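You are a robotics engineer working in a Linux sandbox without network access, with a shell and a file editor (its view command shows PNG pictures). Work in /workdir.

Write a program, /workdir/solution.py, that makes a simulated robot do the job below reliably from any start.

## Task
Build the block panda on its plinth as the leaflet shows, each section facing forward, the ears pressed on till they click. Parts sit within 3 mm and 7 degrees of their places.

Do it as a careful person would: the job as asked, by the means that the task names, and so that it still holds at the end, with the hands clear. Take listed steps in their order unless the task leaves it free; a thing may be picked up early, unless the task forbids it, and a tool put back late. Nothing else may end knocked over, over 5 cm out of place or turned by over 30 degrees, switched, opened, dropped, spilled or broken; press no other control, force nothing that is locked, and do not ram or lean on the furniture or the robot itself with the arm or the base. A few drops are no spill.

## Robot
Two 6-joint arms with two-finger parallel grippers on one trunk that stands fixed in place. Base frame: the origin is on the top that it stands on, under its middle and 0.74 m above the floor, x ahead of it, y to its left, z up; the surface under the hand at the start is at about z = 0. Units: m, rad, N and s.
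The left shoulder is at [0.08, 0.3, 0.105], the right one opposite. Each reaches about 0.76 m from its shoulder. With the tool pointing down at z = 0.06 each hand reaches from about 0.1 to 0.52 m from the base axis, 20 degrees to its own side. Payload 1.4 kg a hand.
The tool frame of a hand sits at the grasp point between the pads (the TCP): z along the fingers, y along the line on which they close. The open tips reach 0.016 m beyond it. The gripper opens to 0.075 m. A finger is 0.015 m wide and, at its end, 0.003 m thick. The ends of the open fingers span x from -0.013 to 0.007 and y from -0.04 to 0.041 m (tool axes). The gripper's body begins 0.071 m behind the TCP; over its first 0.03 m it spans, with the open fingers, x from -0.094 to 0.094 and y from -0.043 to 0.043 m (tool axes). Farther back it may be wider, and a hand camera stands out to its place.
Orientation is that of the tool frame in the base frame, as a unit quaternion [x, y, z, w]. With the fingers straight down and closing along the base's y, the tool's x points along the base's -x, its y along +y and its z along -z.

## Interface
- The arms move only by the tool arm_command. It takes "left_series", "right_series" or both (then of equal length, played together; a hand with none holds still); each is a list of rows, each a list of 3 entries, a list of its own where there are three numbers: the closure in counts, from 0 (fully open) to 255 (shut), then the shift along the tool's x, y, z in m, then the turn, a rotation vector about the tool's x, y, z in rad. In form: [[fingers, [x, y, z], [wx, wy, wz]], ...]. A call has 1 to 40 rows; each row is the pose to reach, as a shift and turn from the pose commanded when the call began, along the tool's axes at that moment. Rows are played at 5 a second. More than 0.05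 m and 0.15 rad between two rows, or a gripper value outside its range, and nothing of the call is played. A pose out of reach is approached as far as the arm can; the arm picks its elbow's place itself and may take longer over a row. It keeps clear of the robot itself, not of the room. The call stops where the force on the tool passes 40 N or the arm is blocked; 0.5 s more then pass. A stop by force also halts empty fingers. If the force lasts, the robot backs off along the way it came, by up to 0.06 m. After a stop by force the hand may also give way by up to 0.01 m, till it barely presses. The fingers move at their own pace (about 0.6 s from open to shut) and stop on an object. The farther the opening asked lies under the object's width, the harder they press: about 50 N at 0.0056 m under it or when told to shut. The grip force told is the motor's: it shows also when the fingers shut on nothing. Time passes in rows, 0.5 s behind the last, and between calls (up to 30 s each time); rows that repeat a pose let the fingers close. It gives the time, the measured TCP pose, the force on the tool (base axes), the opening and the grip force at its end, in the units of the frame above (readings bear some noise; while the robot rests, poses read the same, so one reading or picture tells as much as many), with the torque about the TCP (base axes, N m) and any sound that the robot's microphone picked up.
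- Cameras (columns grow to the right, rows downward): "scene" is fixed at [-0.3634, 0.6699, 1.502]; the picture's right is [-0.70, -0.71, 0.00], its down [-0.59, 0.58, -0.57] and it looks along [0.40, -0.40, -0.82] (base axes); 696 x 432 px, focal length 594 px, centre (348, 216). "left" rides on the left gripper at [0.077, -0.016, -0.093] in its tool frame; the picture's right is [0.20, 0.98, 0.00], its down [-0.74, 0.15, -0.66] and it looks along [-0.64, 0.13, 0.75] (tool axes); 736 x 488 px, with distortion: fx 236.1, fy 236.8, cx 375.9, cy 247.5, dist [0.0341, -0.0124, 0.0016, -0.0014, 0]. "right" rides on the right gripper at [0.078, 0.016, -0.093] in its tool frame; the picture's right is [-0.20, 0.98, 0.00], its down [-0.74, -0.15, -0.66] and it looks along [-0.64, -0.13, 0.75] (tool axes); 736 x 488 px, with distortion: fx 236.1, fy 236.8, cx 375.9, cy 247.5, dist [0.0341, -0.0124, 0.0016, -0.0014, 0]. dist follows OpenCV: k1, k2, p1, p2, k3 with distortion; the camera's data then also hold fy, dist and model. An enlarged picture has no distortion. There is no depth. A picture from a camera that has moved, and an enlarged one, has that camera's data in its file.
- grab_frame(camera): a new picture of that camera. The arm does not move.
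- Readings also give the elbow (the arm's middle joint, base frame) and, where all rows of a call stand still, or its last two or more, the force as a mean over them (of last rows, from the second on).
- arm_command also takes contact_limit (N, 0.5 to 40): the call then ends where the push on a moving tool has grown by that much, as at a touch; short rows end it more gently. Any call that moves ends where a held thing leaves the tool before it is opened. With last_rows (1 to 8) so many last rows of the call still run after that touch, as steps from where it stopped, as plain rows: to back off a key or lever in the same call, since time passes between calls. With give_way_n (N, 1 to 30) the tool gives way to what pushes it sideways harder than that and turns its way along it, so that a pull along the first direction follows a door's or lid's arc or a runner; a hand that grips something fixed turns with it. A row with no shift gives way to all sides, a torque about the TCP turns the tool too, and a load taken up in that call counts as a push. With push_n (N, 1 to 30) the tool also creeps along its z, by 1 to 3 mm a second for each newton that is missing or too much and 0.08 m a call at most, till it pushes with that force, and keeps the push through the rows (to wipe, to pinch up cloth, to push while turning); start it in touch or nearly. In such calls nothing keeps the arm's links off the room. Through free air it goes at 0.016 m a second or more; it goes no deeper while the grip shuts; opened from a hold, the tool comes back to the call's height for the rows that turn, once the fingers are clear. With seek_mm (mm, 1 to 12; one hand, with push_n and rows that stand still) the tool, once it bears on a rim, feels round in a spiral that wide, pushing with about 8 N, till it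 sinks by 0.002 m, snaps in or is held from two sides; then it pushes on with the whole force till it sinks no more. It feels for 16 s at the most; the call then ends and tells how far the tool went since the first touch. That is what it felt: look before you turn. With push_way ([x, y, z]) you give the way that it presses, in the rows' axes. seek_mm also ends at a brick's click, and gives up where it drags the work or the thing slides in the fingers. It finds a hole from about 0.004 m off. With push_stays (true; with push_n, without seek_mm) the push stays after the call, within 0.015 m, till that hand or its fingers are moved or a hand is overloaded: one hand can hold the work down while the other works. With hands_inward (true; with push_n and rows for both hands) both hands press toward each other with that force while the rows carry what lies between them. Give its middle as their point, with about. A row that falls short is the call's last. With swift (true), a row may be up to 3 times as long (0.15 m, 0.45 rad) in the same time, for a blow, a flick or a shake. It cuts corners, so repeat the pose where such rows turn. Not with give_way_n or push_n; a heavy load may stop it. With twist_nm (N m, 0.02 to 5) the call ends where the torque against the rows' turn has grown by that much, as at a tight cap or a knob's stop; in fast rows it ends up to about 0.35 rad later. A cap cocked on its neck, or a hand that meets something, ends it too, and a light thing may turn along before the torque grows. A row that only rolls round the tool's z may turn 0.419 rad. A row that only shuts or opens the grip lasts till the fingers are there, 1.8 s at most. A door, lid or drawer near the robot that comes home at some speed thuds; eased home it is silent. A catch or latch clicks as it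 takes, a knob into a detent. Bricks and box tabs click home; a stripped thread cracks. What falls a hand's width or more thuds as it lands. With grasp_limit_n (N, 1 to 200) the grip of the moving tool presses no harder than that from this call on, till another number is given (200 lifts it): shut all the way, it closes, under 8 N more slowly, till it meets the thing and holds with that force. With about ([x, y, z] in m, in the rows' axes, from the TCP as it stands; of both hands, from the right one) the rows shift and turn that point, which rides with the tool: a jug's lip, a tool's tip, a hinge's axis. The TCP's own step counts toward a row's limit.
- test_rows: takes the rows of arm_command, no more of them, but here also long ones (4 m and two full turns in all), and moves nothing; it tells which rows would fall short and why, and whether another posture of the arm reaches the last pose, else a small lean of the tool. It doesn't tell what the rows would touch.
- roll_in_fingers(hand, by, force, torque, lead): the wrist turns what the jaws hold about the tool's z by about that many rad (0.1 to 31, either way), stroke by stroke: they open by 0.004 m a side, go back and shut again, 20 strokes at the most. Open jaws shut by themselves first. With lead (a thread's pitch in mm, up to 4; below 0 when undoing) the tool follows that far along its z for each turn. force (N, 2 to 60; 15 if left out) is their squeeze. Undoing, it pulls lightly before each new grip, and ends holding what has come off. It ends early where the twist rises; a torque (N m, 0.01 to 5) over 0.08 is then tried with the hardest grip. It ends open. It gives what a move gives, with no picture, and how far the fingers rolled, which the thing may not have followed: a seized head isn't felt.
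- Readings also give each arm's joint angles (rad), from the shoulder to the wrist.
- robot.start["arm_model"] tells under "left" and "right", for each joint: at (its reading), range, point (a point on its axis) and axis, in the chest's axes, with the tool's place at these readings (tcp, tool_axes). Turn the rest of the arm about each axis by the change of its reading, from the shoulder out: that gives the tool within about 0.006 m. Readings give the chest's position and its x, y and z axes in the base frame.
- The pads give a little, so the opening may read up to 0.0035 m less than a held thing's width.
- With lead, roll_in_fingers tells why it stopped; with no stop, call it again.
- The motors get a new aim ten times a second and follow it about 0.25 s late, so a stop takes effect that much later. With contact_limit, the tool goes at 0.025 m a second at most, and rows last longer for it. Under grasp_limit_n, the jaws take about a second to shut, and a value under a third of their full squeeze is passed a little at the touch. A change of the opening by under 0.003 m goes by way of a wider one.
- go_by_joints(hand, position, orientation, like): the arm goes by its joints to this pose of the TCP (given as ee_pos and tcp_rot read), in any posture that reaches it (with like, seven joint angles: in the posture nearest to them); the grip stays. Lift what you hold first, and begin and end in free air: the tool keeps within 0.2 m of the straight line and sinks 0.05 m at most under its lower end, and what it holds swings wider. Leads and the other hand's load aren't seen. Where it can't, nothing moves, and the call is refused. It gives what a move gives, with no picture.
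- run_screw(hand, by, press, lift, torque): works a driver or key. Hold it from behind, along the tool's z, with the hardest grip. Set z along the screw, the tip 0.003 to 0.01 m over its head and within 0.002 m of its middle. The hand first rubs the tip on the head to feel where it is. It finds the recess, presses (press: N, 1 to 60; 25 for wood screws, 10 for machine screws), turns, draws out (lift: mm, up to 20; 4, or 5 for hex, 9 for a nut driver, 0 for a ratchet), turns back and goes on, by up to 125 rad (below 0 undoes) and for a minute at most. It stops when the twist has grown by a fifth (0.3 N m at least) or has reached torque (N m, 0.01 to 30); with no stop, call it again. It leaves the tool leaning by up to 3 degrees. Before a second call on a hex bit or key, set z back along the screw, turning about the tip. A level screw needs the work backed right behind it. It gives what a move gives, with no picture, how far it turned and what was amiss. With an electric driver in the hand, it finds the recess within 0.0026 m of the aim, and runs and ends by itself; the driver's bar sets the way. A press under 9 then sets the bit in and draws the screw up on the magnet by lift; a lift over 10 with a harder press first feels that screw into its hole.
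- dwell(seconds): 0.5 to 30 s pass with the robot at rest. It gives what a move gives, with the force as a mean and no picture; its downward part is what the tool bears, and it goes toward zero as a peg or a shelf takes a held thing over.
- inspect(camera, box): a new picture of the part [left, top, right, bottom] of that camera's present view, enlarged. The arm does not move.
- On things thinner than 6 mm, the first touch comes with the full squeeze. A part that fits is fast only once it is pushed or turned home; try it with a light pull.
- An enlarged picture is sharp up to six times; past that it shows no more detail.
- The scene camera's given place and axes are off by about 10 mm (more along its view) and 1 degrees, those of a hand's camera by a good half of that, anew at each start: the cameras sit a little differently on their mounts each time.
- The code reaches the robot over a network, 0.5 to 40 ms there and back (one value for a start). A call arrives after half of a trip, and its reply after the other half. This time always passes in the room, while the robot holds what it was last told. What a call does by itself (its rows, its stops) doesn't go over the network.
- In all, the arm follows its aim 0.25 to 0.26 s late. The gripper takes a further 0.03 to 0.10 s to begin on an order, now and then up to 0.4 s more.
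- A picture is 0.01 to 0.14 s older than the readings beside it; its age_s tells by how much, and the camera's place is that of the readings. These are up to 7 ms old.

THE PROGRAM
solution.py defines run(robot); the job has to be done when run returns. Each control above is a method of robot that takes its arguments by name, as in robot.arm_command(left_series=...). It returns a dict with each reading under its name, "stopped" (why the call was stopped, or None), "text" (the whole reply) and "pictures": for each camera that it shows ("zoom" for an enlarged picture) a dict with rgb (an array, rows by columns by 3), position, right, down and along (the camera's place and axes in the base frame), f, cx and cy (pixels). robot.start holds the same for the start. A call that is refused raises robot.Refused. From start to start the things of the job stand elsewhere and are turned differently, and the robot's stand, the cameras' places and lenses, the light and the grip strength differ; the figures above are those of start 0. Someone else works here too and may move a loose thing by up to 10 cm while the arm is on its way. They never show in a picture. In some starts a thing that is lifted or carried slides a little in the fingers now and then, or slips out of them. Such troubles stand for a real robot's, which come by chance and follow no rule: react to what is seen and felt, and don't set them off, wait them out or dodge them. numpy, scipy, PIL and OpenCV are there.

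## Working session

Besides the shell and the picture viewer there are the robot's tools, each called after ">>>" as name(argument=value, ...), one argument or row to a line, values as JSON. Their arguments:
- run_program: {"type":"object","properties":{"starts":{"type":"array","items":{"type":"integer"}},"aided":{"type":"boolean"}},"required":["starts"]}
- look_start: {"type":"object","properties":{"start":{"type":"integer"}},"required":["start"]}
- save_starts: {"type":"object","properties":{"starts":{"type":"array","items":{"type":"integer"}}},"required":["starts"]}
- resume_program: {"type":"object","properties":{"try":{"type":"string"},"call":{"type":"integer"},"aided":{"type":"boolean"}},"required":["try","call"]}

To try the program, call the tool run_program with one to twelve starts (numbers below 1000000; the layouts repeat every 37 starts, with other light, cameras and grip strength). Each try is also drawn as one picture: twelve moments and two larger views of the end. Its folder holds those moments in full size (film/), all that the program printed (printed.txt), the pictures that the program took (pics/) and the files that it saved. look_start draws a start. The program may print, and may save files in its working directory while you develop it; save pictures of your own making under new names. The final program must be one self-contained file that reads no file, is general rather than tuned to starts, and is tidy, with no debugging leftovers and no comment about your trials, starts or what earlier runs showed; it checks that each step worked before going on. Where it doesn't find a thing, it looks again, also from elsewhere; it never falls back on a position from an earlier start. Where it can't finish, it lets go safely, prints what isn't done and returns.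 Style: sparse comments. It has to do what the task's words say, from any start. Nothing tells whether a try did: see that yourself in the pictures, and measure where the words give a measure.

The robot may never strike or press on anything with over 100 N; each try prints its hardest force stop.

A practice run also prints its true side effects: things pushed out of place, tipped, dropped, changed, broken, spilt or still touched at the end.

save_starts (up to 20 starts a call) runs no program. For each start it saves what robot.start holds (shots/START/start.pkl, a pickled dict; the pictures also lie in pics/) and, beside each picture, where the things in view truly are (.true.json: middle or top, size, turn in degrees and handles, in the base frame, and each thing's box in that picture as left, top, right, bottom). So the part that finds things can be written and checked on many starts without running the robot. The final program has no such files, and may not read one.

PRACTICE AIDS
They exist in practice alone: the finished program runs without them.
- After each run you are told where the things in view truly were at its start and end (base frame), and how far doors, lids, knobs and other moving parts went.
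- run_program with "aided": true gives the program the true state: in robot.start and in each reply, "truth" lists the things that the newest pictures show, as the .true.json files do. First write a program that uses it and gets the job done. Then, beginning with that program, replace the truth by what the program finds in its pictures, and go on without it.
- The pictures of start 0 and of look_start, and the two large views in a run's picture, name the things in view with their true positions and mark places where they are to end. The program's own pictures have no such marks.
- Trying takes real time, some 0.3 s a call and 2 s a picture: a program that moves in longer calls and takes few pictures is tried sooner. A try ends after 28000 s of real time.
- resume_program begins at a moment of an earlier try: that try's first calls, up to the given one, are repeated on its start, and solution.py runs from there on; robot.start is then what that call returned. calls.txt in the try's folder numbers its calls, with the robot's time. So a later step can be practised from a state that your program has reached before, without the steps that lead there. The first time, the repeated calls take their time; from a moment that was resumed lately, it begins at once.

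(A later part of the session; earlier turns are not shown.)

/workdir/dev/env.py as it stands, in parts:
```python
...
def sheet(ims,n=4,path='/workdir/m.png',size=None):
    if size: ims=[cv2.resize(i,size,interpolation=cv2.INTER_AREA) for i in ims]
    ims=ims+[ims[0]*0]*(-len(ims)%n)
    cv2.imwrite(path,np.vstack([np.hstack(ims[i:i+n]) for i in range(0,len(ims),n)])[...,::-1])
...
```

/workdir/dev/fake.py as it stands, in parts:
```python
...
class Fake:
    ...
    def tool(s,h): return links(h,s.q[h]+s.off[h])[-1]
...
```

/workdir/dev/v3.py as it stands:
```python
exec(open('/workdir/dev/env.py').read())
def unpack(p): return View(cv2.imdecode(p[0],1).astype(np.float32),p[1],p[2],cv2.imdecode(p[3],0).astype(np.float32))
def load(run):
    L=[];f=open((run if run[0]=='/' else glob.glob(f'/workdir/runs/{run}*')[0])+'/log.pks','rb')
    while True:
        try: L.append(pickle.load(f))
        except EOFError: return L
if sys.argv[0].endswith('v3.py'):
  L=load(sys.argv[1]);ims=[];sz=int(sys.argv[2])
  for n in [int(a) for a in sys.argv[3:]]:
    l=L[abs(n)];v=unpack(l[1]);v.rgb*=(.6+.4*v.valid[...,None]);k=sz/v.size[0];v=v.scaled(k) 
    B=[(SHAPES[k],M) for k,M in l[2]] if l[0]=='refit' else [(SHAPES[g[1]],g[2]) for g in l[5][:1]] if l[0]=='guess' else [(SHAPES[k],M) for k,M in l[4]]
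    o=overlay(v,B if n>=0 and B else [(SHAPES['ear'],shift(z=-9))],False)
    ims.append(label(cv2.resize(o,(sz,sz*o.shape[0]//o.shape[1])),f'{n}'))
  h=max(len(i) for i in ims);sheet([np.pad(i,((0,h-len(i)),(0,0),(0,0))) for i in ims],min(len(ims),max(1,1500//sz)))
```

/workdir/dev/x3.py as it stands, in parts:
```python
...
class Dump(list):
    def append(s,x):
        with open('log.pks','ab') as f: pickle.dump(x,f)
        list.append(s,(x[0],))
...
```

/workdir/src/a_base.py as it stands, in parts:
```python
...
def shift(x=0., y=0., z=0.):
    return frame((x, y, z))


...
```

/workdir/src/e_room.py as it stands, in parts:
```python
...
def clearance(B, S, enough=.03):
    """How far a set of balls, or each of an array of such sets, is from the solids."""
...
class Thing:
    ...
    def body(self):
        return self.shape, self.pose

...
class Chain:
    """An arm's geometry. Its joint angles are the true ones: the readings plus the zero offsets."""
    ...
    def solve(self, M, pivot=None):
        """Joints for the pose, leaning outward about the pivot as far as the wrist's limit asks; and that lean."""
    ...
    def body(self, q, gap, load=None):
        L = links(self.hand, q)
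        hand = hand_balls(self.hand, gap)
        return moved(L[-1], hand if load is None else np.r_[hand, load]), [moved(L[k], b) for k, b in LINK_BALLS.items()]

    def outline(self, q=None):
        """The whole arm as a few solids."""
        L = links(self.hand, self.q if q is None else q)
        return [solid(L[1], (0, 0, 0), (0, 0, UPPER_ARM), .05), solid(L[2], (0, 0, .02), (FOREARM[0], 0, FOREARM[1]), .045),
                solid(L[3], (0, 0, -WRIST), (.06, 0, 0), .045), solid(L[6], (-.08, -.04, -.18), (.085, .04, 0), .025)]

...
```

View /workdir/m.png

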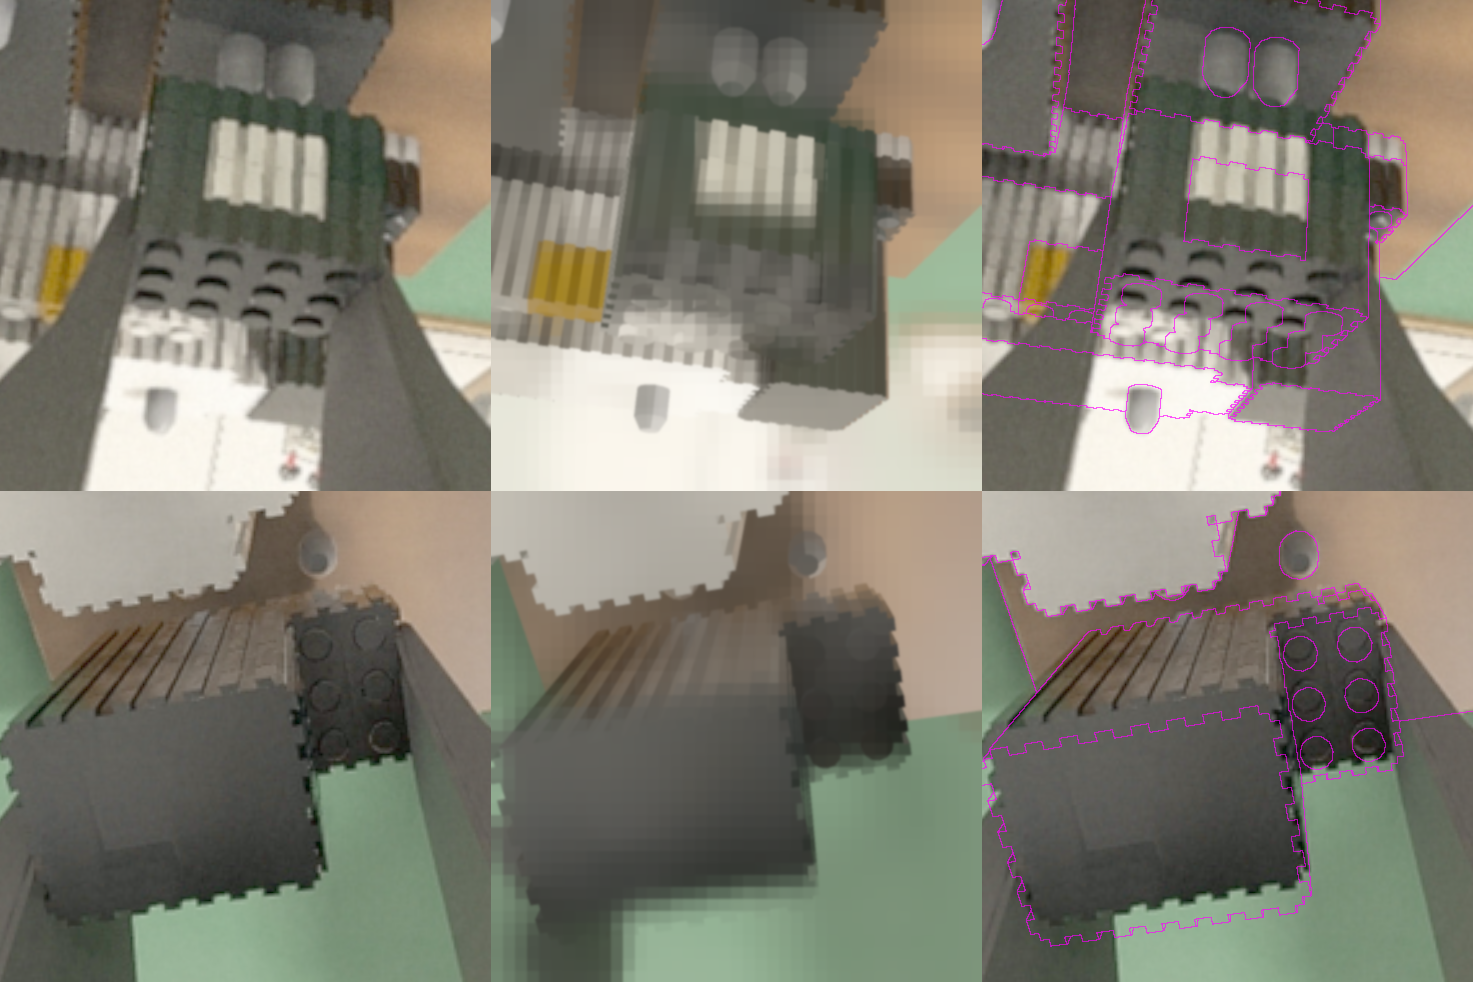

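```bash
cd /workdir; awk '/STATE call 378/{p=1} /STATE call 438/{p=0} p' runs/020_start5/detail.txt | grep -v reach | sed -n '11,22p' | cut -c1-140; grep -n -v test_rows runs/020_start5/calls.txt | awk '$3>500 && $3<530 || $2>500 && $2<530' | head -20 | tr '\n' ';'; cat > /tmp/t.py <<'E'
exec(open('/workdir/dev/v3.py').read().split("if sys.argv")[0])
L=load('020_start5');st=pickle.load(open('/workdir/runs/020_start5/state378.pkl','rb'))
fr=[(i,l) for i,l in enumerate(L) if l[0]=='frame' and 160<i<172];print([(i,l[2]) for i,l in fr])
i,l=[x for x in fr if x[0]<165][-1];a=Chain('right');a.other=Chain('left');a.offsets=st['arms'][1][0];a.other.offsets=st['arms'][0][0];q=l[3]+a.offsets;print(a.offsets/DEG,a.other.offsets/DEG,q,a.tool(q))
nf=2*len(FINGER_BALLS)
for z in (-.04,-.02,-.01,0,.02):
    qq=a.solve(shift(z=z)@a.tool(q))[0];hand,ls=a.body(qq,.032)
    G=dict(finger=hand[:nf],body=hand[nf:-len(CAMERA_BALLS)],cam=hand[-len(CAMERA_BALLS):],fore=ls[1],wrist=ls[2])
    S=dict(foot=STAND[1],pole=STAND[2],plate=STAND[3],mount=STAND[4],oupper=a.other.outline()[0],ofore=a.other.outline()[1])
    c={(g,s):float(clearance(G[g],S[s][None],.1)) for g in G for s in S};print(z,[(k,round(c[k]/MM)) for k in sorted(c,key=c.get)[:4]])
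v=unpack(l[1]);ims=[v.rgb.astype(np.uint8)]
for f in sorted(glob.glob('/workdir/runs/020_start5/film/*'))[:20]: print(os.path.basename(f),end=' ')
im=cv2.imread(sorted(glob.glob('/workdir/runs/020_start5/film/*'))[7])[...,::-1];ims.append(cv2.resize(im,(736,488)));sheet(ims,2)
E
python /tmp/t.py
```

```text
  play r 24  err [-290.   347.7  -21.2    0.     0.    -8. ] F [-1. -5. -1.] gap 31.2 STOP stopped in row 3 (right hand): the force on the t
TROUBLE the right arm was stopped on its way
  play r 4  err [ 0.   0.5  0.7  0.1 -0.  -0. ] F [ 0. -3. -2.] gap 31.2  {'stops so far': '1, the hardest at 40 N'}
  play r 8  err [ 1.2 -0.1 -0.4  0.1 -0.  -0.3] F [0. 5. 1.] gap 31.2  {'stops so far': '1, the hardest at 40 N'}
travel 4.1s right [0.13 0.09 0.08] [ 1.2 -0.1 -0.4  0.1 -0.  -0.3]
  play r 3 {'contact_limit': 20} err [-0.6  0.3  0.1 -0.3  0.   0. ] F [-0. -1.  1.] gap 31.2  {'stops so far': '1, the hardest at 40 N'}
  play r 6 {'contact_limit': 12} err [-1.1  8.   7.7  2.6  0.5  0.6] F [ 1. -1.  9.] gap 31.2  {'stops so far': '1, the hardest at 40 N'}
  play r 5 {'contact_limit': 12} err [-1.2  8.8  6.8  2.8  0.2  0. ] F [-1. -3. 13.] gap 31.2  {'stops so far': '1, the hardest at 40 N'}
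TROUBLE something is in the way of the arm
  play r 4  err [ 0.   0.  -0.5 -0.1  0.  -0. ] F [-0. -3. 13.] gap 31.2  {'stops so far': '1, the hardest at 40 N'}
  play r 4  err [  0.3 -14.6 -15.   -5.   -0.2  -0.6] F [ 1.  2. -3.] gap 31.2  {'stops so far': '1, the hardest at 40 N'}
  play r 23  err [ 2.6  2.1  2.8  0.1 -0.6  0.2] F [ 0. -0.  0.] gap 31.2  {'stops so far': '1, the hardest at 40 N'}
377:377 500.3 s arm_command;378:378 500.3 s inspect;410:410 507.5 s arm_command;411:411 507.5 s grab_frame;412:412 508.0 s inspect;413:413 509.5 s arm_command;414:414 510.8 s arm_command;415:415 511.5 s arm_command;416:416 512.2 s arm_command;417:417 513.5 s arm_command;418:418 514.9 s arm_command;419:419 514.9 s inspect;420:420 516.5 s arm_command;421:421 517.8 s arm_command;423:423 520.3 s arm_command;424:424 521.5 s arm_command;425:425 523.3 s arm_command;426:426 524.8 s arm_command;427:427 526.1 s arm_command;428:428 527.4 s arm_command;[(163, 'right'), (168, 'right'), (169, 'right')]
[-1.658   0.0576  0.1682  1.7647  0.5879 -3.3579] [ 2.6677  0.5883 -1.0149 -2.1791  1.6637  1.8877] [1.4821 0.362  1.6209 0.5388 1.6233 0.0684] [[-0.1398 -0.9847  0.1036  0.107 ]
 [-0.8007  0.174   0.5732  0.1635]
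 [-0.5825 -0.0029 -0.8128  0.0877]
 [ 0.      0.      0.      1.    ]]
-0.04 [(('cam', 'foot'), 8), (('fore', 'pole'), 17), (('body', 'oupper'), 23), (('finger', 'oupper'), 23)]
-0.02 [(('fore', 'pole'), 17), (('cam', 'foot'), 17), (('body', 'oupper'), 23), (('finger', 'oupper'), 24)]
-0.01 [(('fore', 'pole'), 17), (('cam', 'foot'), 23), (('body', 'oupper'), 24), (('finger', 'oupper'), 25)]
0 [(('fore', 'pole'), 16), (('body', 'oupper'), 26), (('finger', 'oupper'), 27), (('cam', 'foot'), 29)]
0.02 [(('fore', 'pole'), 16), (('body', 'oupper'), 32), (('finger', 'oupper'), 33), (('cam', 'pole'), 34)]
00_0s.png 01_36s.png 02_79s.png 03_128s.png 04_193s.png 05_280s.png 06_438s.png 07_603s.png 08_789s.png 09_926s.png 10_1084s.png 11_1224s.png 
```

View /workdir/m.png

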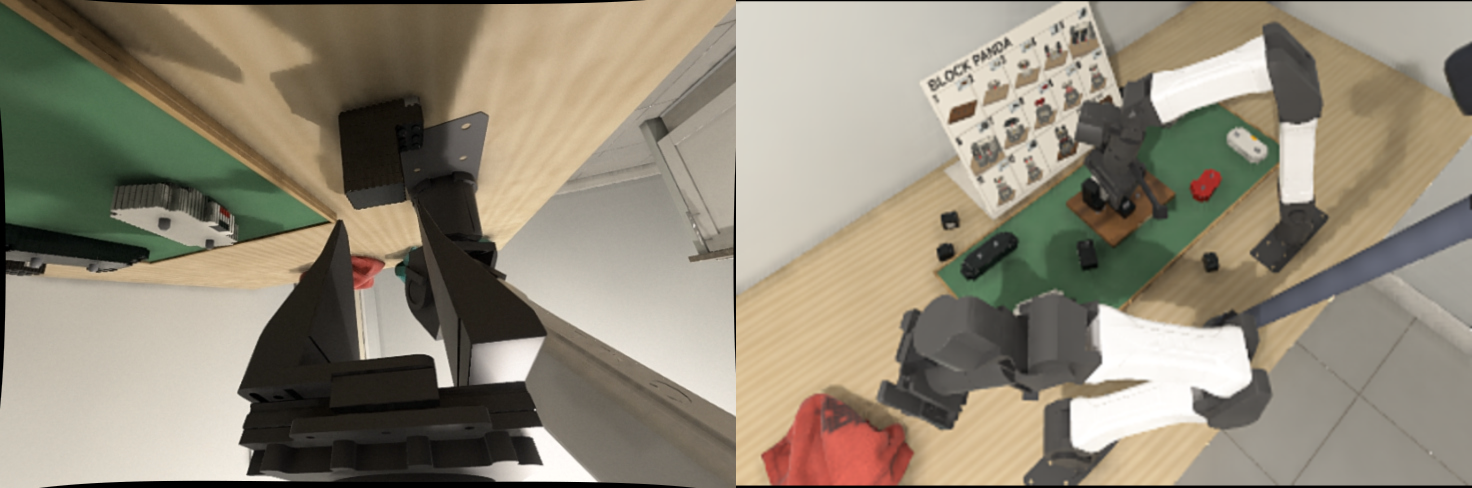

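```bash
cd /workdir; wc -l src/*.py; cat src/a_base.py src/b_parts.py
```

```text
   106 src/a_base.py
   165 src/b_parts.py
    61 src/c_arm.py
   407 src/d_vision.py
   235 src/e_room.py
   329 src/f_plan.py
   199 src/g_arm.py
   458 src/h_sight.py
   383 src/i_job.py
  2343 total
"""Builds the block panda on its plinth, guided by the two hand cameras."""
import collections
import contextlib
import functools
import itertools

import cv2
import numpy as np
from scipy.sparse.csgraph import dijkstra
from scipy.spatial.transform import Rotation

MM = 1e-3
DEG = np.pi / 180
UP = np.array([0., 0, 1])


# ---------------------------------------------------------------- geometry

def rot(v):
    return cv2.Rodrigues(np.asarray(v, float))[0]


def rotvec(R):
    return Rotation.from_matrix(R[:3, :3]).as_rotvec()


def frame(p=(0, 0, 0), R=np.eye(3)):
    M = np.eye(4)
    M[:3, :3], M[:3, 3] = R, p
    return M


def shift(x=0., y=0., z=0.):
    return frame((x, y, z))


def turn(axis, angle):
    c, s = np.cos(angle), np.sin(angle)
    i, j = (axis + 1) % 3, (axis + 2) % 3
    M = np.eye(4)
    M[i, i], M[i, j], M[j, i], M[j, j] = c, -s, s, c
    return M


def inv(M):
    return frame(-M[:3, :3].T @ M[:3, 3], M[:3, :3].T)


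def apply(M, P):
    """Points moved by one pose, or by each of an array of poses."""
    if M.ndim > 2:
        return P @ M[..., :3, :3].swapaxes(-1, -2) + M[..., None, :3, 3]
    return np.asarray(P) @ M[:3, :3].T + M[:3, 3]


def nudge(M, d):
    """M shifted by d[:3] and turned about its own origin by d[3:], in the outer axes."""
    U, _, V = np.linalg.svd(rot(d[3:]) @ M[:3, :3])
    return frame(M[:3, 3] + d[:3], U @ V)


def offset(A, B):
    """The nudge that takes A to B."""
    return np.r_[B[:3, 3] - A[:3, 3], rotvec(B[:3, :3] @ A[:3, :3].T)]


def norm(v, axis=-1):
    return np.linalg.norm(v, axis=axis)


def unit(v):
    return np.asarray(v, float) / norm(v)


def about(point, v):
    """The turn by a rotation vector about a point."""
    return frame(point) @ frame(R=rot(v)) @ frame(-point)


def swing(a, b):
    """The rotation vector that takes the unit vector a to b."""
    axis = np.cross(a, b)
    return axis * np.arctan2(norm(axis), np.dot(a, b)) / max(norm(axis), 1e-9)


def nearest_axis(M, way):
    """That one of the six axis directions of M which lies closest to the way."""
    return max([*M[:3, :3].T, *-M[:3, :3].T], key=lambda axis: axis @ way)


def heading(M):
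    return np.arctan2(M[1, 0] - M[0, 1], M[0, 0] + M[1, 1])


def corners(lo, hi):
    return np.array(list(itertools.product(*zip(lo, hi))), float)


def spaced(a, b, step):
    return np.linspace(a, b, int(np.ceil(np.max(abs(np.subtract(b, a))) / step - 1e-6)) + 1)


def skin(lo, hi, step):
    """Points all over the outside of a box."""
    P = np.array(list(itertools.product(*[spaced(a, b, step) for a, b in zip(lo, hi)])))
    return P[(np.isclose(P, lo) | np.isclose(P, hi)).any(1)]
# ---------------------------------------------------------------- the kit
# A part's frame: origin under the middle of its main block, -y to its front, z up.

CELL = np.array([8, 8, 6]) * MM
PEG_HEIGHT = 9 * MM
PEG_BOX = np.array([[-3, -3, 0], [3, 3, 9]]) * MM
PLINTH_SIZE, FELT = np.array([189.4, 149.3, 16]) * MM, 4.2 * MM
WHITE, BLACK, RED, YELLOW, GREY, BROWN, MAT, WOOD, OTHER = range(9)
PAINT = {'w': WHITE, 'k': BLACK, 'r': RED, 'y': YELLOW}
RIB = 1 * MM  # how far the ribs stand out, and half their width
SEAM = np.array([.25, -.1]) * MM  # how far a brick's underside and top are from those of its cell


class Shape:
    """Quads for drawing, and boxes for keeping clear."""

    def __init__(self):
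        self.faces, self.boxes, self.pegs = [], [], []

    def add(self, quad, colour, kind, anchor, fine=None):
        self.faces.append((quad, colour, kind, anchor, fine))

    def add_knob(self, x, y, z, rings, colour, fine=None):
        a = np.arange(13) * np.pi / 6
        loops = [np.c_[x + r * np.cos(a), y + r * np.sin(a), np.full(13, z + h)] for r, h in rings]
        at = (x, y, z + CELL[2] / 2)
        for level, (lo, hi) in enumerate(zip(loops, loops[1:])):
            for i in range(12):
                self.add([lo[i], lo[i + 1], hi[i + 1], hi[i]], colour, 18 + level * 4 + i // 3, at, fine)
        top = loops[-1]
        for i in range(5):
            self.add([top[i], top[i + 1], top[10 - i], top[11 - i]], colour, 26, at, fine)

    def add_peg(self, x, y, z):
        self.pegs.append([x * MM, y * MM, z])
        self.add_knob(x * MM, y * MM, z, [(3.5 * MM, 0), (3.5 * MM, 6.4 * MM), (2 * MM, PEG_HEIGHT)], GREY)

    def finish(self):
        self.detail = []
        for fine in (False, True):
            quads, colour, kind, anchor, _ = map(np.array, zip(*[f for f in self.faces if f[4] in (None, fine)]))
            normal = np.cross(quads[:, 2] - quads[:, 0], quads[:, 3] - quads[:, 1])
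            groups, group = np.unique(colour * 32 + kind, return_inverse=True)
            self.detail.append(dict(quads=quads, normal=normal / norm(normal)[:, None], anchor=anchor,
                                    group=group, colour=groups // 32, kind=groups % 32))
        self.boxes, self.pegs = np.array(self.boxes), np.array(self.pegs).reshape(-1, 3)
        self.lo, self.hi = self.boxes[:, 0].min(0), self.boxes[:, 1].max(0)
        self.hull = np.array([*self.boxes, *[p + PEG_BOX for p in self.pegs]])
        self.corners = np.concatenate([corners(*box) for box in self.hull])
        self.middle = (self.lo + self.hi) / 2
        self.radius = norm(self.hi - self.lo) / 2
        return self


def upright_quad(a, b, z0, z1):
    return [[*a, z0], [*b, z0], [*b, z1], [*a, z1]]


def brick_shape(blocks, pegs=(), studs_from=None):
    """Blocks are (paint, x0, x1, y0, y1, z0, z1) in cells; a later one paints over an earlier one."""
    shape, cells = Shape(), {}
    for paint, *span in blocks:
        lo, hi = np.array(span[::2], float), np.array(span[1::2], float)
        new = list(itertools.product(*[np.arange(a + .5, b) for a, b in zip(lo, hi)]))
        if any(c not in cells for c in new):
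            shape.boxes.append([lo * CELL, hi * CELL])
        cells.update(dict.fromkeys(new, PAINT[paint]))
    height = max(c[2] for c in cells) + .5
    for (i, j, k), colour in cells.items():
        x, y, z = np.array([i, j, k]) * CELL
        z0, z1 = z + np.array([-.5, .5]) * CELL[2] + SEAM * [(i, j, k - 1) not in cells, 1]
        ring = np.array([[-4, -4], [4, -4], [4, 4], [-4, 4]]) * MM + [x, y]
        if (i, j, k + 1) not in cells:
            shape.add(np.c_[ring, [z1] * 4], colour, 0, (x, y, z))
            if k + .5 < height or studs_from:
                shape.add_knob(x, y, z1, [(2.4 * MM, 0), (2.4 * MM, 1.5 * MM)], colour, True)
        if (i, j, k - 1) not in cells:
            shape.add(np.c_[ring[::-1], [z0] * 4], colour, 1, (x, y, z))
        for side, (di, dj) in enumerate([(0, -1), (1, 0), (0, 1), (-1, 0)]):
            def bare(n):
                return cells.get((i, j, n)) == colour and (i + di, j + dj, n) not in cells
            if not bare(k) or bare(k - 1):
                continue
            run = next(n for n in itertools.count(1) if not bare(k + n))
            top = z1 + (run - 1) * CELL[2]
            a, out, along = ring[side], np.array([di, dj]), np.array([-dj, di])
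            shape.add(upright_quad(a, a + along * CELL[0], z0, top), colour, 2 + side, (x, y, z), False)
            line = [(0, 0)]
            for c in (2 * MM, 6 * MM):
                line += [(c - RIB, 0), (c - RIB, RIB), (c + RIB, RIB), (c + RIB, 0)]
            line = [a + along * u + out * v for u, v in line + [(CELL[0], 0)]]
            for n, (p, q) in enumerate(zip(line, line[1:])):
                at = (x + di * CELL[0], y + dj * CELL[1], z)
                shape.add(upright_quad(p, q, z0, top), colour, 2 + side + 4 * (n % 4), at, True)
            for tooth in (line[1:5], line[5:9]):
                shape.add(np.c_[tooth, [top] * 4], colour, 0, at, True)
                shape.add(np.c_[tooth[::-1], [z0] * 4], colour, 1, at, True)
    for x, y in pegs:
        shape.add_peg(x, y, height * CELL[2])
    return shape.finish()


def plinth_shape(pegs):
    shape = Shape()
    w, d, h = PLINTH_SIZE / [2, 2, 1]
    ring = np.array([[-w, -d], [w, -d], [w, d], [-w, d]])
    shape.boxes.append([[-w, -d, -h], [w, d, 0]])
    shape.add(np.c_[ring, [0] * 4], BROWN, 0, (9, 9, 0))
    for side in range(4):
        a, b = ring[side - 1], ring[side]
        shape.add(upright_quad(a, b, FELT - h, 0), BROWN, 2 + side, (9, 9, 0))
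        shape.add(upright_quad(a * .99, b * .99, -h, FELT - h), BLACK, 2 + side, (99, 99, 0))
    for x, y in pegs:
        shape.add_peg(x, y, 0)
    return shape.finish()


def slab(paint, w, d, z0, z1):
    """A layer of w by d cells without its four corner cells."""
    return [(paint, -w / 2, w / 2, 1 - d / 2, d / 2 - 1, z0, z1), (paint, 1 - w / 2, w / 2 - 1, -d / 2, d / 2, z0, z1)]


def mirrored(*blocks):
    return [b for c, x0, x1, *rest in blocks for b in ((c, x0, x1, *rest), (c, -x1, -x0, *rest))]


PEG_PAIR = [(-20, 0), (20, 0)]
SHAPES = {
    'plinth': plinth_shape([(-20, 36), (20, 36), (-55, 40), (55, 40), (-55, 16), (55, 16),
                            (-27.2, -7), (-19.2, -23), (19.2, -7), (27.2, -23)]),
    'hip': brick_shape(slab('w', 10, 5, 0, 4), PEG_PAIR),
    'belly': brick_shape(slab('w', 10, 5, 0, 5) + [('w', -3, 3, -3.5, -2.5, 0, 4), ('y', -1, 1, -3.5, -2.5, 2, 4)],
                         PEG_PAIR),
    'arm': brick_shape([('k', -1.5, 1.5, -1, 3, 0, 9), ('k', -1.5, 1.5, -3, -1, 0, 3)]
                       + mirrored(('w', .5, 1.5, -3, -2, 0, 1))),
    'leg': brick_shape([('k', -2, 2, -3.5, 3.5, 0, 3)], [(-4, -16), (4, -16)]),
    'foot': brick_shape([('k', -2, 2, -1.5, 1.5, 0, 4), ('w', -1, 1, -1.5, -.5, 1, 3)], studs_from=True),
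    'shoulder': brick_shape(slab('k', 16, 5, 0, 2) + slab('k', 14, 5, 2, 3) + slab('k', 12, 5, 3, 4), PEG_PAIR),
    'scarf': brick_shape(slab('r', 10, 5, 0, 3) + [('r', 1, 3, -3.5, -2.5, 0, 3)], PEG_PAIR),
    'snout': brick_shape(slab('w', 10, 6, 0, 1) + slab('w', 12, 6, 1, 4) + [
        ('w', -2, 2, -4, -3, 0, 4), ('k', -1, 1, -4, -3, 3, 4), ('r', -1, 1, -4, -3, 1, 2)], [(-28, -4), (28, -4)]),
    'eyes': brick_shape(slab('w', 12, 6, 0, 4) + mirrored(
        ('k', 1, 3, -3, -2, 1, 4), ('k', 2, 4, -3, -2, 0, 3), ('w', 2, 3, -3, -2, 2, 3)), [(-20, -12), (20, -12)]),
    'head': brick_shape(slab('w', 12, 6, 0, 3) + [('y', -1, 1, -3, -2, 2, 3)],
                        [(-36, 4), (-28, 4), (28, 4), (36, 4)]),
    'ear': brick_shape([('k', -2, 2, -1.5, 1.5, 0, 3), ('k', -1, 1, -1.5, 1.5, 3, 4)], studs_from=True),
}

Step = collections.namedtuple('Step', 'kind place base aside')


def step(kind, x, y, z, base, aside=(0, 0)):
    return Step(kind, shift(x * MM, y * MM, z * MM), base, np.array([*aside, 0]) * MM)


# The leaflet: the place on the plinth's top, the step that it rests on, and the side from which it comes.
STEPS = [step('plinth', 0, 0, 0, None), step('hip', 0, 36, 0, 0), step('belly', 0, 36, 24, 1),
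         step('arm', -55, 28, 0, 0, (-10, 0)), step('arm', 55, 28, 0, 0, (10, 0)),
         step('leg', -23.2, -23, 0, 0, (0, -10)), step('leg', 23.2, -23, 0, 0, (0, -10)),
         step('foot', -23.2, -39, 18, 5), step('foot', 23.2, -39, 18, 6),
         step('shoulder', 0, 36, 54, 2), step('scarf', 0, 36, 78, 9), step('snout', 0, 32, 96, 10),
         step('eyes', 0, 32, 120, 11), step('head', 0, 32, 144, 12),
         step('ear', -32, 36, 162, 13), step('ear', 32, 36, 162, 13)]
HALF_TURN = turn(2, np.pi)
SYMMETRIC = ('hip', 'shoulder', 'ear')
```

```bash
cd /workdir; cat src/i_job.py
```

```text
# ---------------------------------------------------------------- building

TOUCH = 12
MOST_MOVES = 18
FAULTS = (Trouble, ValueError, cv2.error)
OVER_PEGS = PEG_HEIGHT + 4.5 * MM
# Where to aim on each try at the pegs: toward the camera, and across that.
AIMS = np.array([[0, 0], [0, 0], [1.6, 0], [-1.6, 0], [0, 1.4], [0, -1.4]]) * MM


def in_axes(M, belief):
    """A belief given in the axes of M, in the base's axes."""
    R = np.kron(np.eye(2), M[:3, :3])
    return R @ belief @ R.T


def misplaced(n, pose, goal):
    """How far the underside of step n's part is from its place: to the side, and above it at the pegs."""
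    shape, base, D = SHAPES[STEPS[n].kind], STEPS[STEPS[n].base], inv(goal) @ pose
    feet = corners(shape.lo, shape.hi)[::2] * [.7, .7, 1]
    pegs = apply(inv(STEPS[n].place) @ base.place, SHAPES[base.kind].pegs)
    pegs = pegs[(abs(pegs - shape.middle) < (shape.hi - shape.lo) / 2)[:, :2].all(1)]
    return norm((apply(D, feet) - feet)[:, :2]).max(), apply(D, pegs)[:, 2].max()


class Load:
    """A part between the fingers; grip is its pose in the tool's frame, origin the tool's pose when it was taken."""

    def __init__(self, arm, thing, origin, play):
        self.arm, self.thing, self.origin, self.play = arm, thing, origin, play
        self.grip, self.width = inv(origin) @ thing.pose, arm.gap

    def pose(self):
        return self.arm.tool() @ self.grip

    def tool_for(self, pose):
        return pose @ inv(self.grip)

    def balls(self):
        return moved(self.grip, part_balls(self.thing.shape))

    def squared(self):
        """The grip with the part's faces flat against the pads."""
        across = HERE[:3, 1]
        grip = about(PAD, swing(nearest_axis(self.grip, across), across)) @ self.grip
        return shift(y=-np.mean(spans(self.thing.shape, inv(grip)[None], PAD[None]))) @ grip

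    def gone(self):
        return self.arm.gap < min(self.width - 10 * MM, 12 * MM)

    def rigid(self):
        return Rigid(self.pose(), [(self.thing.shape, HERE)], in_axes(self.arm.tool(), spread([1, .15, 1], [.15, 1.5, .15])))

    def fit(self, view, rigid, others, more=()):
        """Finds the part in the fingers, in which it may have slid or swung."""
        pad = self.arm.tool() @ frame(PAD)
        slips = [pad @ shift(x * MM, 0, z * MM) @ turn(1, a * DEG) @ inv(pad) @ rigid.pose
                 for x, z, a in [(0, 6, 0), (0, 12, 0), (0, -6, 0), (6, 0, 0), (-6, 0, 0), (0, 0, 14), (0, 0, -14)]]
        m = refit(view, rigid, others, [offset(rigid.pose, pose) for pose in (*slips, *more)])
        self.grip = inv(self.arm.tool()) @ rigid.pose
        return m


class Job:
    def __init__(self, robot):
        self.room = Room()
        self.arms = [Arm(robot, hand) for hand in HANDS]
        self.arms[0].other, self.arms[1].other = self.arms[::-1]
        self.planner = Planner(self.room, self.arms)
        self.sight = Sight(self.room, self.arms, self.planner)
        self.load = None

    def close_view(self, arm, body, held=()):
        """An enlarged picture of that body."""
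        points = apply(body[1], body[0].corners)
        middle = (points.min(0) + points.max(0)) / 2
        view = arm.hide_hand(arm.shoot((points[:, None] + .012 * AROUND).reshape(-1, 3)), held)
        return view.facing(middle, 1.1 * norm(points - middle).max() + .012, PIXEL)

    def check_hold(self):
        if self.load and self.load.gone():
            raise Trouble(f'the {self.load.thing.kind} has slipped out of the fingers')

    def hover(self, arm, tool, tolerance, tries=3, pivot=None):
        """Goes to a near pose in free air, and makes up for what the soft joints fall short."""
        for _ in range(tries):
            stopped = arm.line(tool, pivot, contact_limit=20)
            self.check_hold()
            left = offset(arm.tool(), tool)
            if stopped and norm(left[:3]) > 6 * MM:
                raise Trouble(f'the {arm.hand} hand was stopped')
            if stopped or norm(left[:2]) < tolerance:
                break

    def lower(self, arm, tool, tolerance, step=6 * MM, pivot=None):
        """Goes down to a pose; since friction can feel like a touch, only a second one ends it. Tells what is left."""
        stops = 0
        for _ in range(3):
            stops += bool(arm.line(tool, pivot, step, contact_limit=TOUCH + 7 * stops))
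            self.check_hold()
            left = offset(arm.tool(), tool)
            if stops > 1 or arm.clicked or abs(left[2]) < tolerance and norm(left[:2]) < 1.4 * tolerance:
                break
        return norm(left[:3])

    def rise(self, arm, height):
        arm.line(shift(z=height) @ arm.tool())
        self.check_hold()

    def locate(self, arm, thing):
        """Finds a loose part as this hand sees it from close by."""
        view = self.close_view(arm, thing.body())
        others = self.sight.neighbours(view, [thing])
        rigid = Rigid(thing.pose, [(thing.shape, HERE)], spread([6, 6, 4], [2, 2, 6]))
        m = refit(view, rigid, others, level_starts(6 * MM))
        if m.edges < .18 or m.colour < .6:
            self.sight.forget(thing)
            raise Moved(f'the {thing.kind} is not where it was')
        thing.pose = rigid.pose

    def approach(self, plan):
        """Brings the open hand over the part, and makes sure that all lies as it did."""
        thing, arm = plan.thing, plan.arm
        tool = thing.pose @ plan.hold['pose']
        arm.open_to(plan.hold['width'] + 2 * plan.care.play)
        self.sight.travel(arm, arm.solve(shift(z=rise_above(thing.shape, thing.pose, tool)) @ tool)[0])
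        before = {t: t.pose for t in self.room.things}
        self.sight.scan(arm)
        if thing in self.room.things:
            self.locate(arm, thing)
        if set(before) != set(self.room.things) or any(apart(t.pose, pose) > 12 * MM for t, pose in before.items()):
            raise Moved('a part has been moved')

    def take(self, plan):
        self.approach(plan)
        thing, arm, width = plan.thing, plan.arm, plan.hold['width']
        arm.clicked = False
        tool = thing.pose @ plan.hold['pose']
        self.hover(arm, shift(z=rise_above(thing.shape, thing.pose, tool) - 9 * MM) @ tool, .4 * plan.care.play)
        if self.lower(arm, tool, 1.5 * MM) > 4 * MM:
            raise Trouble(f'the fingers do not get round the {thing.kind}')
        origin = arm.tool()
        arm.set_fingers(0)
        if not width - 9 * MM - 14 * MM * plan.care.askew < arm.gap < width + 6 * MM:
            arm.set_fingers(width + 2 * plan.care.play)
            raise Trouble(f'the {thing.kind} is not between the fingers')
        self.load = load = Load(arm, thing, origin, plan.care.play)
        self.room.things.remove(thing)
        self.room.held.append(thing)
        self.rise(arm, 30 * MM)
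        rigid = Rigid(arm.tool() @ load.squared(), [(thing.shape, HERE)], spread(4, 8))
        view = self.close_view(arm, rigid.placed()[0], rigid.placed())
        if load.fit(view, rigid, self.sight.neighbours(view), [load.pose()]).edges < .15:
            self.put_back()
            raise Trouble(f'the {thing.kind} does not lie in the fingers as it should')

    def carry(self, pose):
        """Takes the part to that pose in free air."""
        load = self.load
        q = load.arm.solve(load.tool_for(pose))[0]
        if q is None:
            raise Trouble(f'the {load.arm.hand} arm does not reach with the {load.thing.kind}')
        self.sight.travel(load.arm, q, load.balls())
        self.check_hold()

    def can_set(self, pose):
        """Whether the part, as it now lies in the fingers, can be set down at that pose."""
        arm = self.load.arm
        q, lean = arm.solve(self.load.tool_for(pose))
        return q is not None and lean < 9 * DEG and arm.clear(q, arm.gap + 3 * MM, arm.surroundings(self.room)) > -1.5 * MM

    def see_stack(self, arm, thing, n, first=False):
        """Fits the part and the stack in one picture; gives the part's pose and its place as this hand sees them."""
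        room, load = self.room, self.load
        part = load.rigid() if load else Rigid(thing.pose, [(thing.shape, HERE)], spread(2, 2))
        view = arm.hide_hand(arm.enlarge(arm.size * [.5, 0], .74), part.placed())
        belief = spread(3, 1) if first else spread(1.2, .3)
        self.sight.fit_stack(view, n, belief, part.placed(), level_starts(*[4 * MM, 9 * MM][:1 + first]))
        built, loose = room.built(), self.sight.neighbours(view, room.built().values())
        others = [t.body() for t in built.values()] + loose
        m = load.fit(view, part, others) if load else refit(view, part, others, level_starts(4 * MM))
        if m.seen > .5 and m.edges < .08:
            raise Trouble(f'the {thing.kind} is not where it should be')
        base = built.pop(STEPS[n].base)
        own = Rigid(base.pose, [(base.shape, HERE)], spread([.4, .4, .2], [.1, .1, .4]))
        align(view, [own, part], [t.body() for t in built.values()] + loose, FINE)
        if load:
            load.grip = inv(arm.tool()) @ part.pose
        return part.pose, own.pose @ inv(STEPS[base.step].place) @ STEPS[n].place

    def line_up(self, n, goal, aim):
        """Brings the part over its pegs; gives the place that it is over."""
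        arm, thing = self.load.arm, self.load.thing
        toward = unit((arm.camera()[:3, 3] - goal[:3, 3]) * [1, 1, 0])
        aside = frame(aim[0] * toward + aim[1] * np.cross(UP, toward))
        for _ in range(4):
            if not self.can_set(goal):
                raise Trouble(f'the {thing.kind} has slid too far in the fingers')
            over = aside @ goal @ shift(z=OVER_PEGS)
            self.hover(arm, self.load.tool_for(over), 1 * MM, 2, over[:3, 3])
            pose, goal = self.see_stack(arm, thing, n)
            if misplaced(n, pose, aside @ goal)[0] < 1.4 * MM:
                break
        return aside @ goal

    def press_home(self, arm):
        """Presses down, harder step by step, till a click is heard; then eases off."""
        depth = 0
        while not arm.clicked and depth < 9 * MM:
            arm.line(shift(z=-3 * MM) @ arm.tool())
            depth += 3 * MM
        if depth:
            arm.line(shift(z=.8 * depth) @ arm.tool())

    def seat(self, n):
        """Lowers the part onto its pegs; an ear must click."""
        load = self.load
        arm, thing, clicks = load.arm, load.thing, load.thing.kind == 'ear'
        goal = self.see_stack(arm, thing, n, True)[1]
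        for aim in AIMS:
            goal, arm.clicked = self.line_up(n, goal, aim), False
            self.lower(arm, load.tool_for(goal @ shift(z=-3 * MM)), 7 * MM, 3 * MM, goal[:3, 3])
            if clicks and arm.clicked:
                return
            pose, goal = self.see_stack(arm, thing, n)
            aside, height = misplaced(n, pose, goal)
            if aside < 4 * MM and height < (6 if clicks else 5) * MM:
                if clicks:
                    self.press_home(arm)
                if arm.clicked or not clicks:
                    return
            self.rise(arm, max(OVER_PEGS - height, 4 * MM))
        raise Trouble(f'the {thing.kind} does not go onto its pegs')

    def put_on(self, goal, n):
        load, room = self.load, self.room
        arm, thing = load.arm, load.thing
        if abs(heading(inv(room.place(n)) @ goal)) > 1.5:
            load.grip = load.grip @ HALF_TURN
        self.carry(room.place(n) @ frame(STEPS[n].aside + [0, 0, HOVER]))
        try:
            self.seat(n)
        except Trouble:
            if not (thing.kind == 'ear' and arm.clicked):
                raise
        if thing.kind == 'ear':
            thing.step = n
        self.let_go(room.place(n))
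        if thing.step is None:
            self.check_seat(arm, thing, n)

    def check_seat(self, arm, thing, n):
        """Enters the part as built if it sits in its place with the fingers off."""
        self.room.things.remove(thing)
        try:
            thing.pose, goal = self.see_stack(arm, thing, n)
        finally:
            self.room.things.append(thing)
        if max(misplaced(n, thing.pose, goal)) > 4.5 * MM or norm(offset(thing.pose, goal)[3:]) > 6 * DEG:
            raise Trouble(f'the {thing.kind} does not sit in its place')
        thing.step, thing.pose = n, self.room.place(n)

    def let_go(self, pose):
        load, self.load = self.load, None
        arm, thing, S = load.arm, load.thing, self.room.obstacles()
        gaps = arm.gap + spaced(2 * load.play + 1.5 * MM, 5 * MM, 2 * MM)
        thing.pose = pose
        self.room.held.remove(thing)
        self.room.things.append(thing)
        arm.set_fingers(next((gap for gap in gaps if arm.clear(arm.q, gap, S) > 0), gaps[-1]))
        self.rise(arm, rise_above(thing.shape, pose, arm.tool()))

    def put_down(self, goal=None):
        """Stands the part on the table: at the goal if that can be done, else wherever it can."""
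        load = self.load
        arm, thing = load.arm, load.thing
        if goal is None or not self.can_set(goal):
            thing.pose, takes = load.pose(), {arm: holds_of([inv(load.squared())], load.width + 2 * MM)}
            plans = (self.planner.set_aside(thing, care, takes, None, way)
                     for way in (HERE, face_down(load.origin @ load.grip)) for care in CARES[::3])
            goal = next((plan.goal for plan in plans if plan), None)
        if goal is None:
            return self.put_back()
        self.carry(shift(z=HOVER) @ goal)
        self.hover(arm, load.tool_for(shift(z=10 * MM) @ goal), 2 * MM)
        if self.lower(arm, load.tool_for(shift(z=-4 * MM) @ goal), 7 * MM, 3 * MM) > 11 * MM:
            self.room.floor[norm(GRID - goal[:3, 3]) < .06] = 0
            self.sight.suspect(goal[:3, 3])
            raise Trouble(f'something is in the way of the {thing.kind}')
        self.let_go(settled(thing.shape, load.pose()))
        self.locate(arm, thing)

    def put_back(self):
        """Returns the part to where it was taken from, and looks for it anew."""
        load = self.load
        if apart(load.arm.tool(), load.origin) > .05:
            self.carry(shift(z=HOVER) @ load.origin @ load.grip)
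        self.lower(load.arm, load.origin, 3 * MM, 3 * MM)
        self.let_go(load.pose())
        self.sight.forget(load.thing)

    def advance(self, n):
        """Makes one move toward that step of the leaflet."""
        kind = STEPS[n].kind
        if not self.room.loose(kind) and not self.sight.search(lambda: self.room.loose(kind)):
            raise Trouble(f'the {kind} is not to be found')
        goal = self.room.place(n)
        plan = self.planner.next_move(self.room.loose(kind), [goal] + [goal @ HALF_TURN] * (kind in SYMMETRIC))
        if plan is None:
            self.sight.second_look(min(self.room.loose(kind), key=lambda t: t.looks))
            raise Trouble(f'there is no way to take the {kind}')
        at = plan.thing.pose
        try:
            self.take(plan)
            at = plan.goal
            if plan.final and self.can_set(plan.goal):
                self.put_on(plan.goal, n)
            else:
                self.put_down(None if plan.final else plan.goal)
        except Trouble:
            self.planner.failures.append((plan.arm, at @ plan.hold['pose']))
            raise

    def recover(self, trouble):
        """Gets the hand free and empty, and finds out how things lie now."""
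        load = self.load
        if load:
            load.arm.play([load.arm.q] * 4)
        if load and load.gone():
            self.load = None
            self.room.held.remove(load.thing)
        for arm in self.arms:
            if arm.clear(arm.q, arm.gap, self.room.obstacles(), self.load and self.load.balls()) < 10 * MM:
                self.rise(arm, 30 * MM)
        if self.load:
            self.put_down()
        elif load:
            self.sight.find_fallen(load.thing.kind, load.pose()[:3, 3])
        if not isinstance(trouble, Moved):
            self.sight.find_stack()
        self.sight.search(lambda: not self.sight.missing(), 10)

    def build(self):
        self.sight.survey()
        trouble, moves = None, collections.Counter()
        while (n := len(self.room.built())) < len(STEPS):
            moves[n] += 1
            if moves[n] > MOST_MOVES:
                raise trouble or Trouble(f'the {STEPS[n].kind} could not be put on')
            try:
                if trouble:
                    self.recover(trouble)
                trouble = None
                self.advance(n)
            except FAULTS as new:
                trouble = new
                print(f'Step {n}: {trouble}.')

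    def withdraw(self):
        """Leaves both hands empty and out of the way."""
        for attempt in (self.put_down, self.put_back):
            with contextlib.suppress(*FAULTS):
                if self.load:
                    attempt()
        with contextlib.suppress(*FAULTS):
            if self.load:
                self.lower(self.load.arm, shift(z=-.14) @ self.load.arm.tool(), 5 * MM)
                self.let_go(self.load.pose())
        for arm in self.arms:
            with contextlib.suppress(*FAULTS):
                if abs(arm.q - PARKED).max() > .2:
                    self.sight.travel(arm, PARKED)


def run(robot):
    job = Job(robot)
    try:
        job.build()
        print('The panda is built.')
    except FAULTS as trouble:
        left = [step.kind for n, step in enumerate(STEPS) if n and n not in job.room.built()]
        print(f'Not done, because {trouble}. Not put on: {", ".join(left)}.')
    job.withdraw()
```

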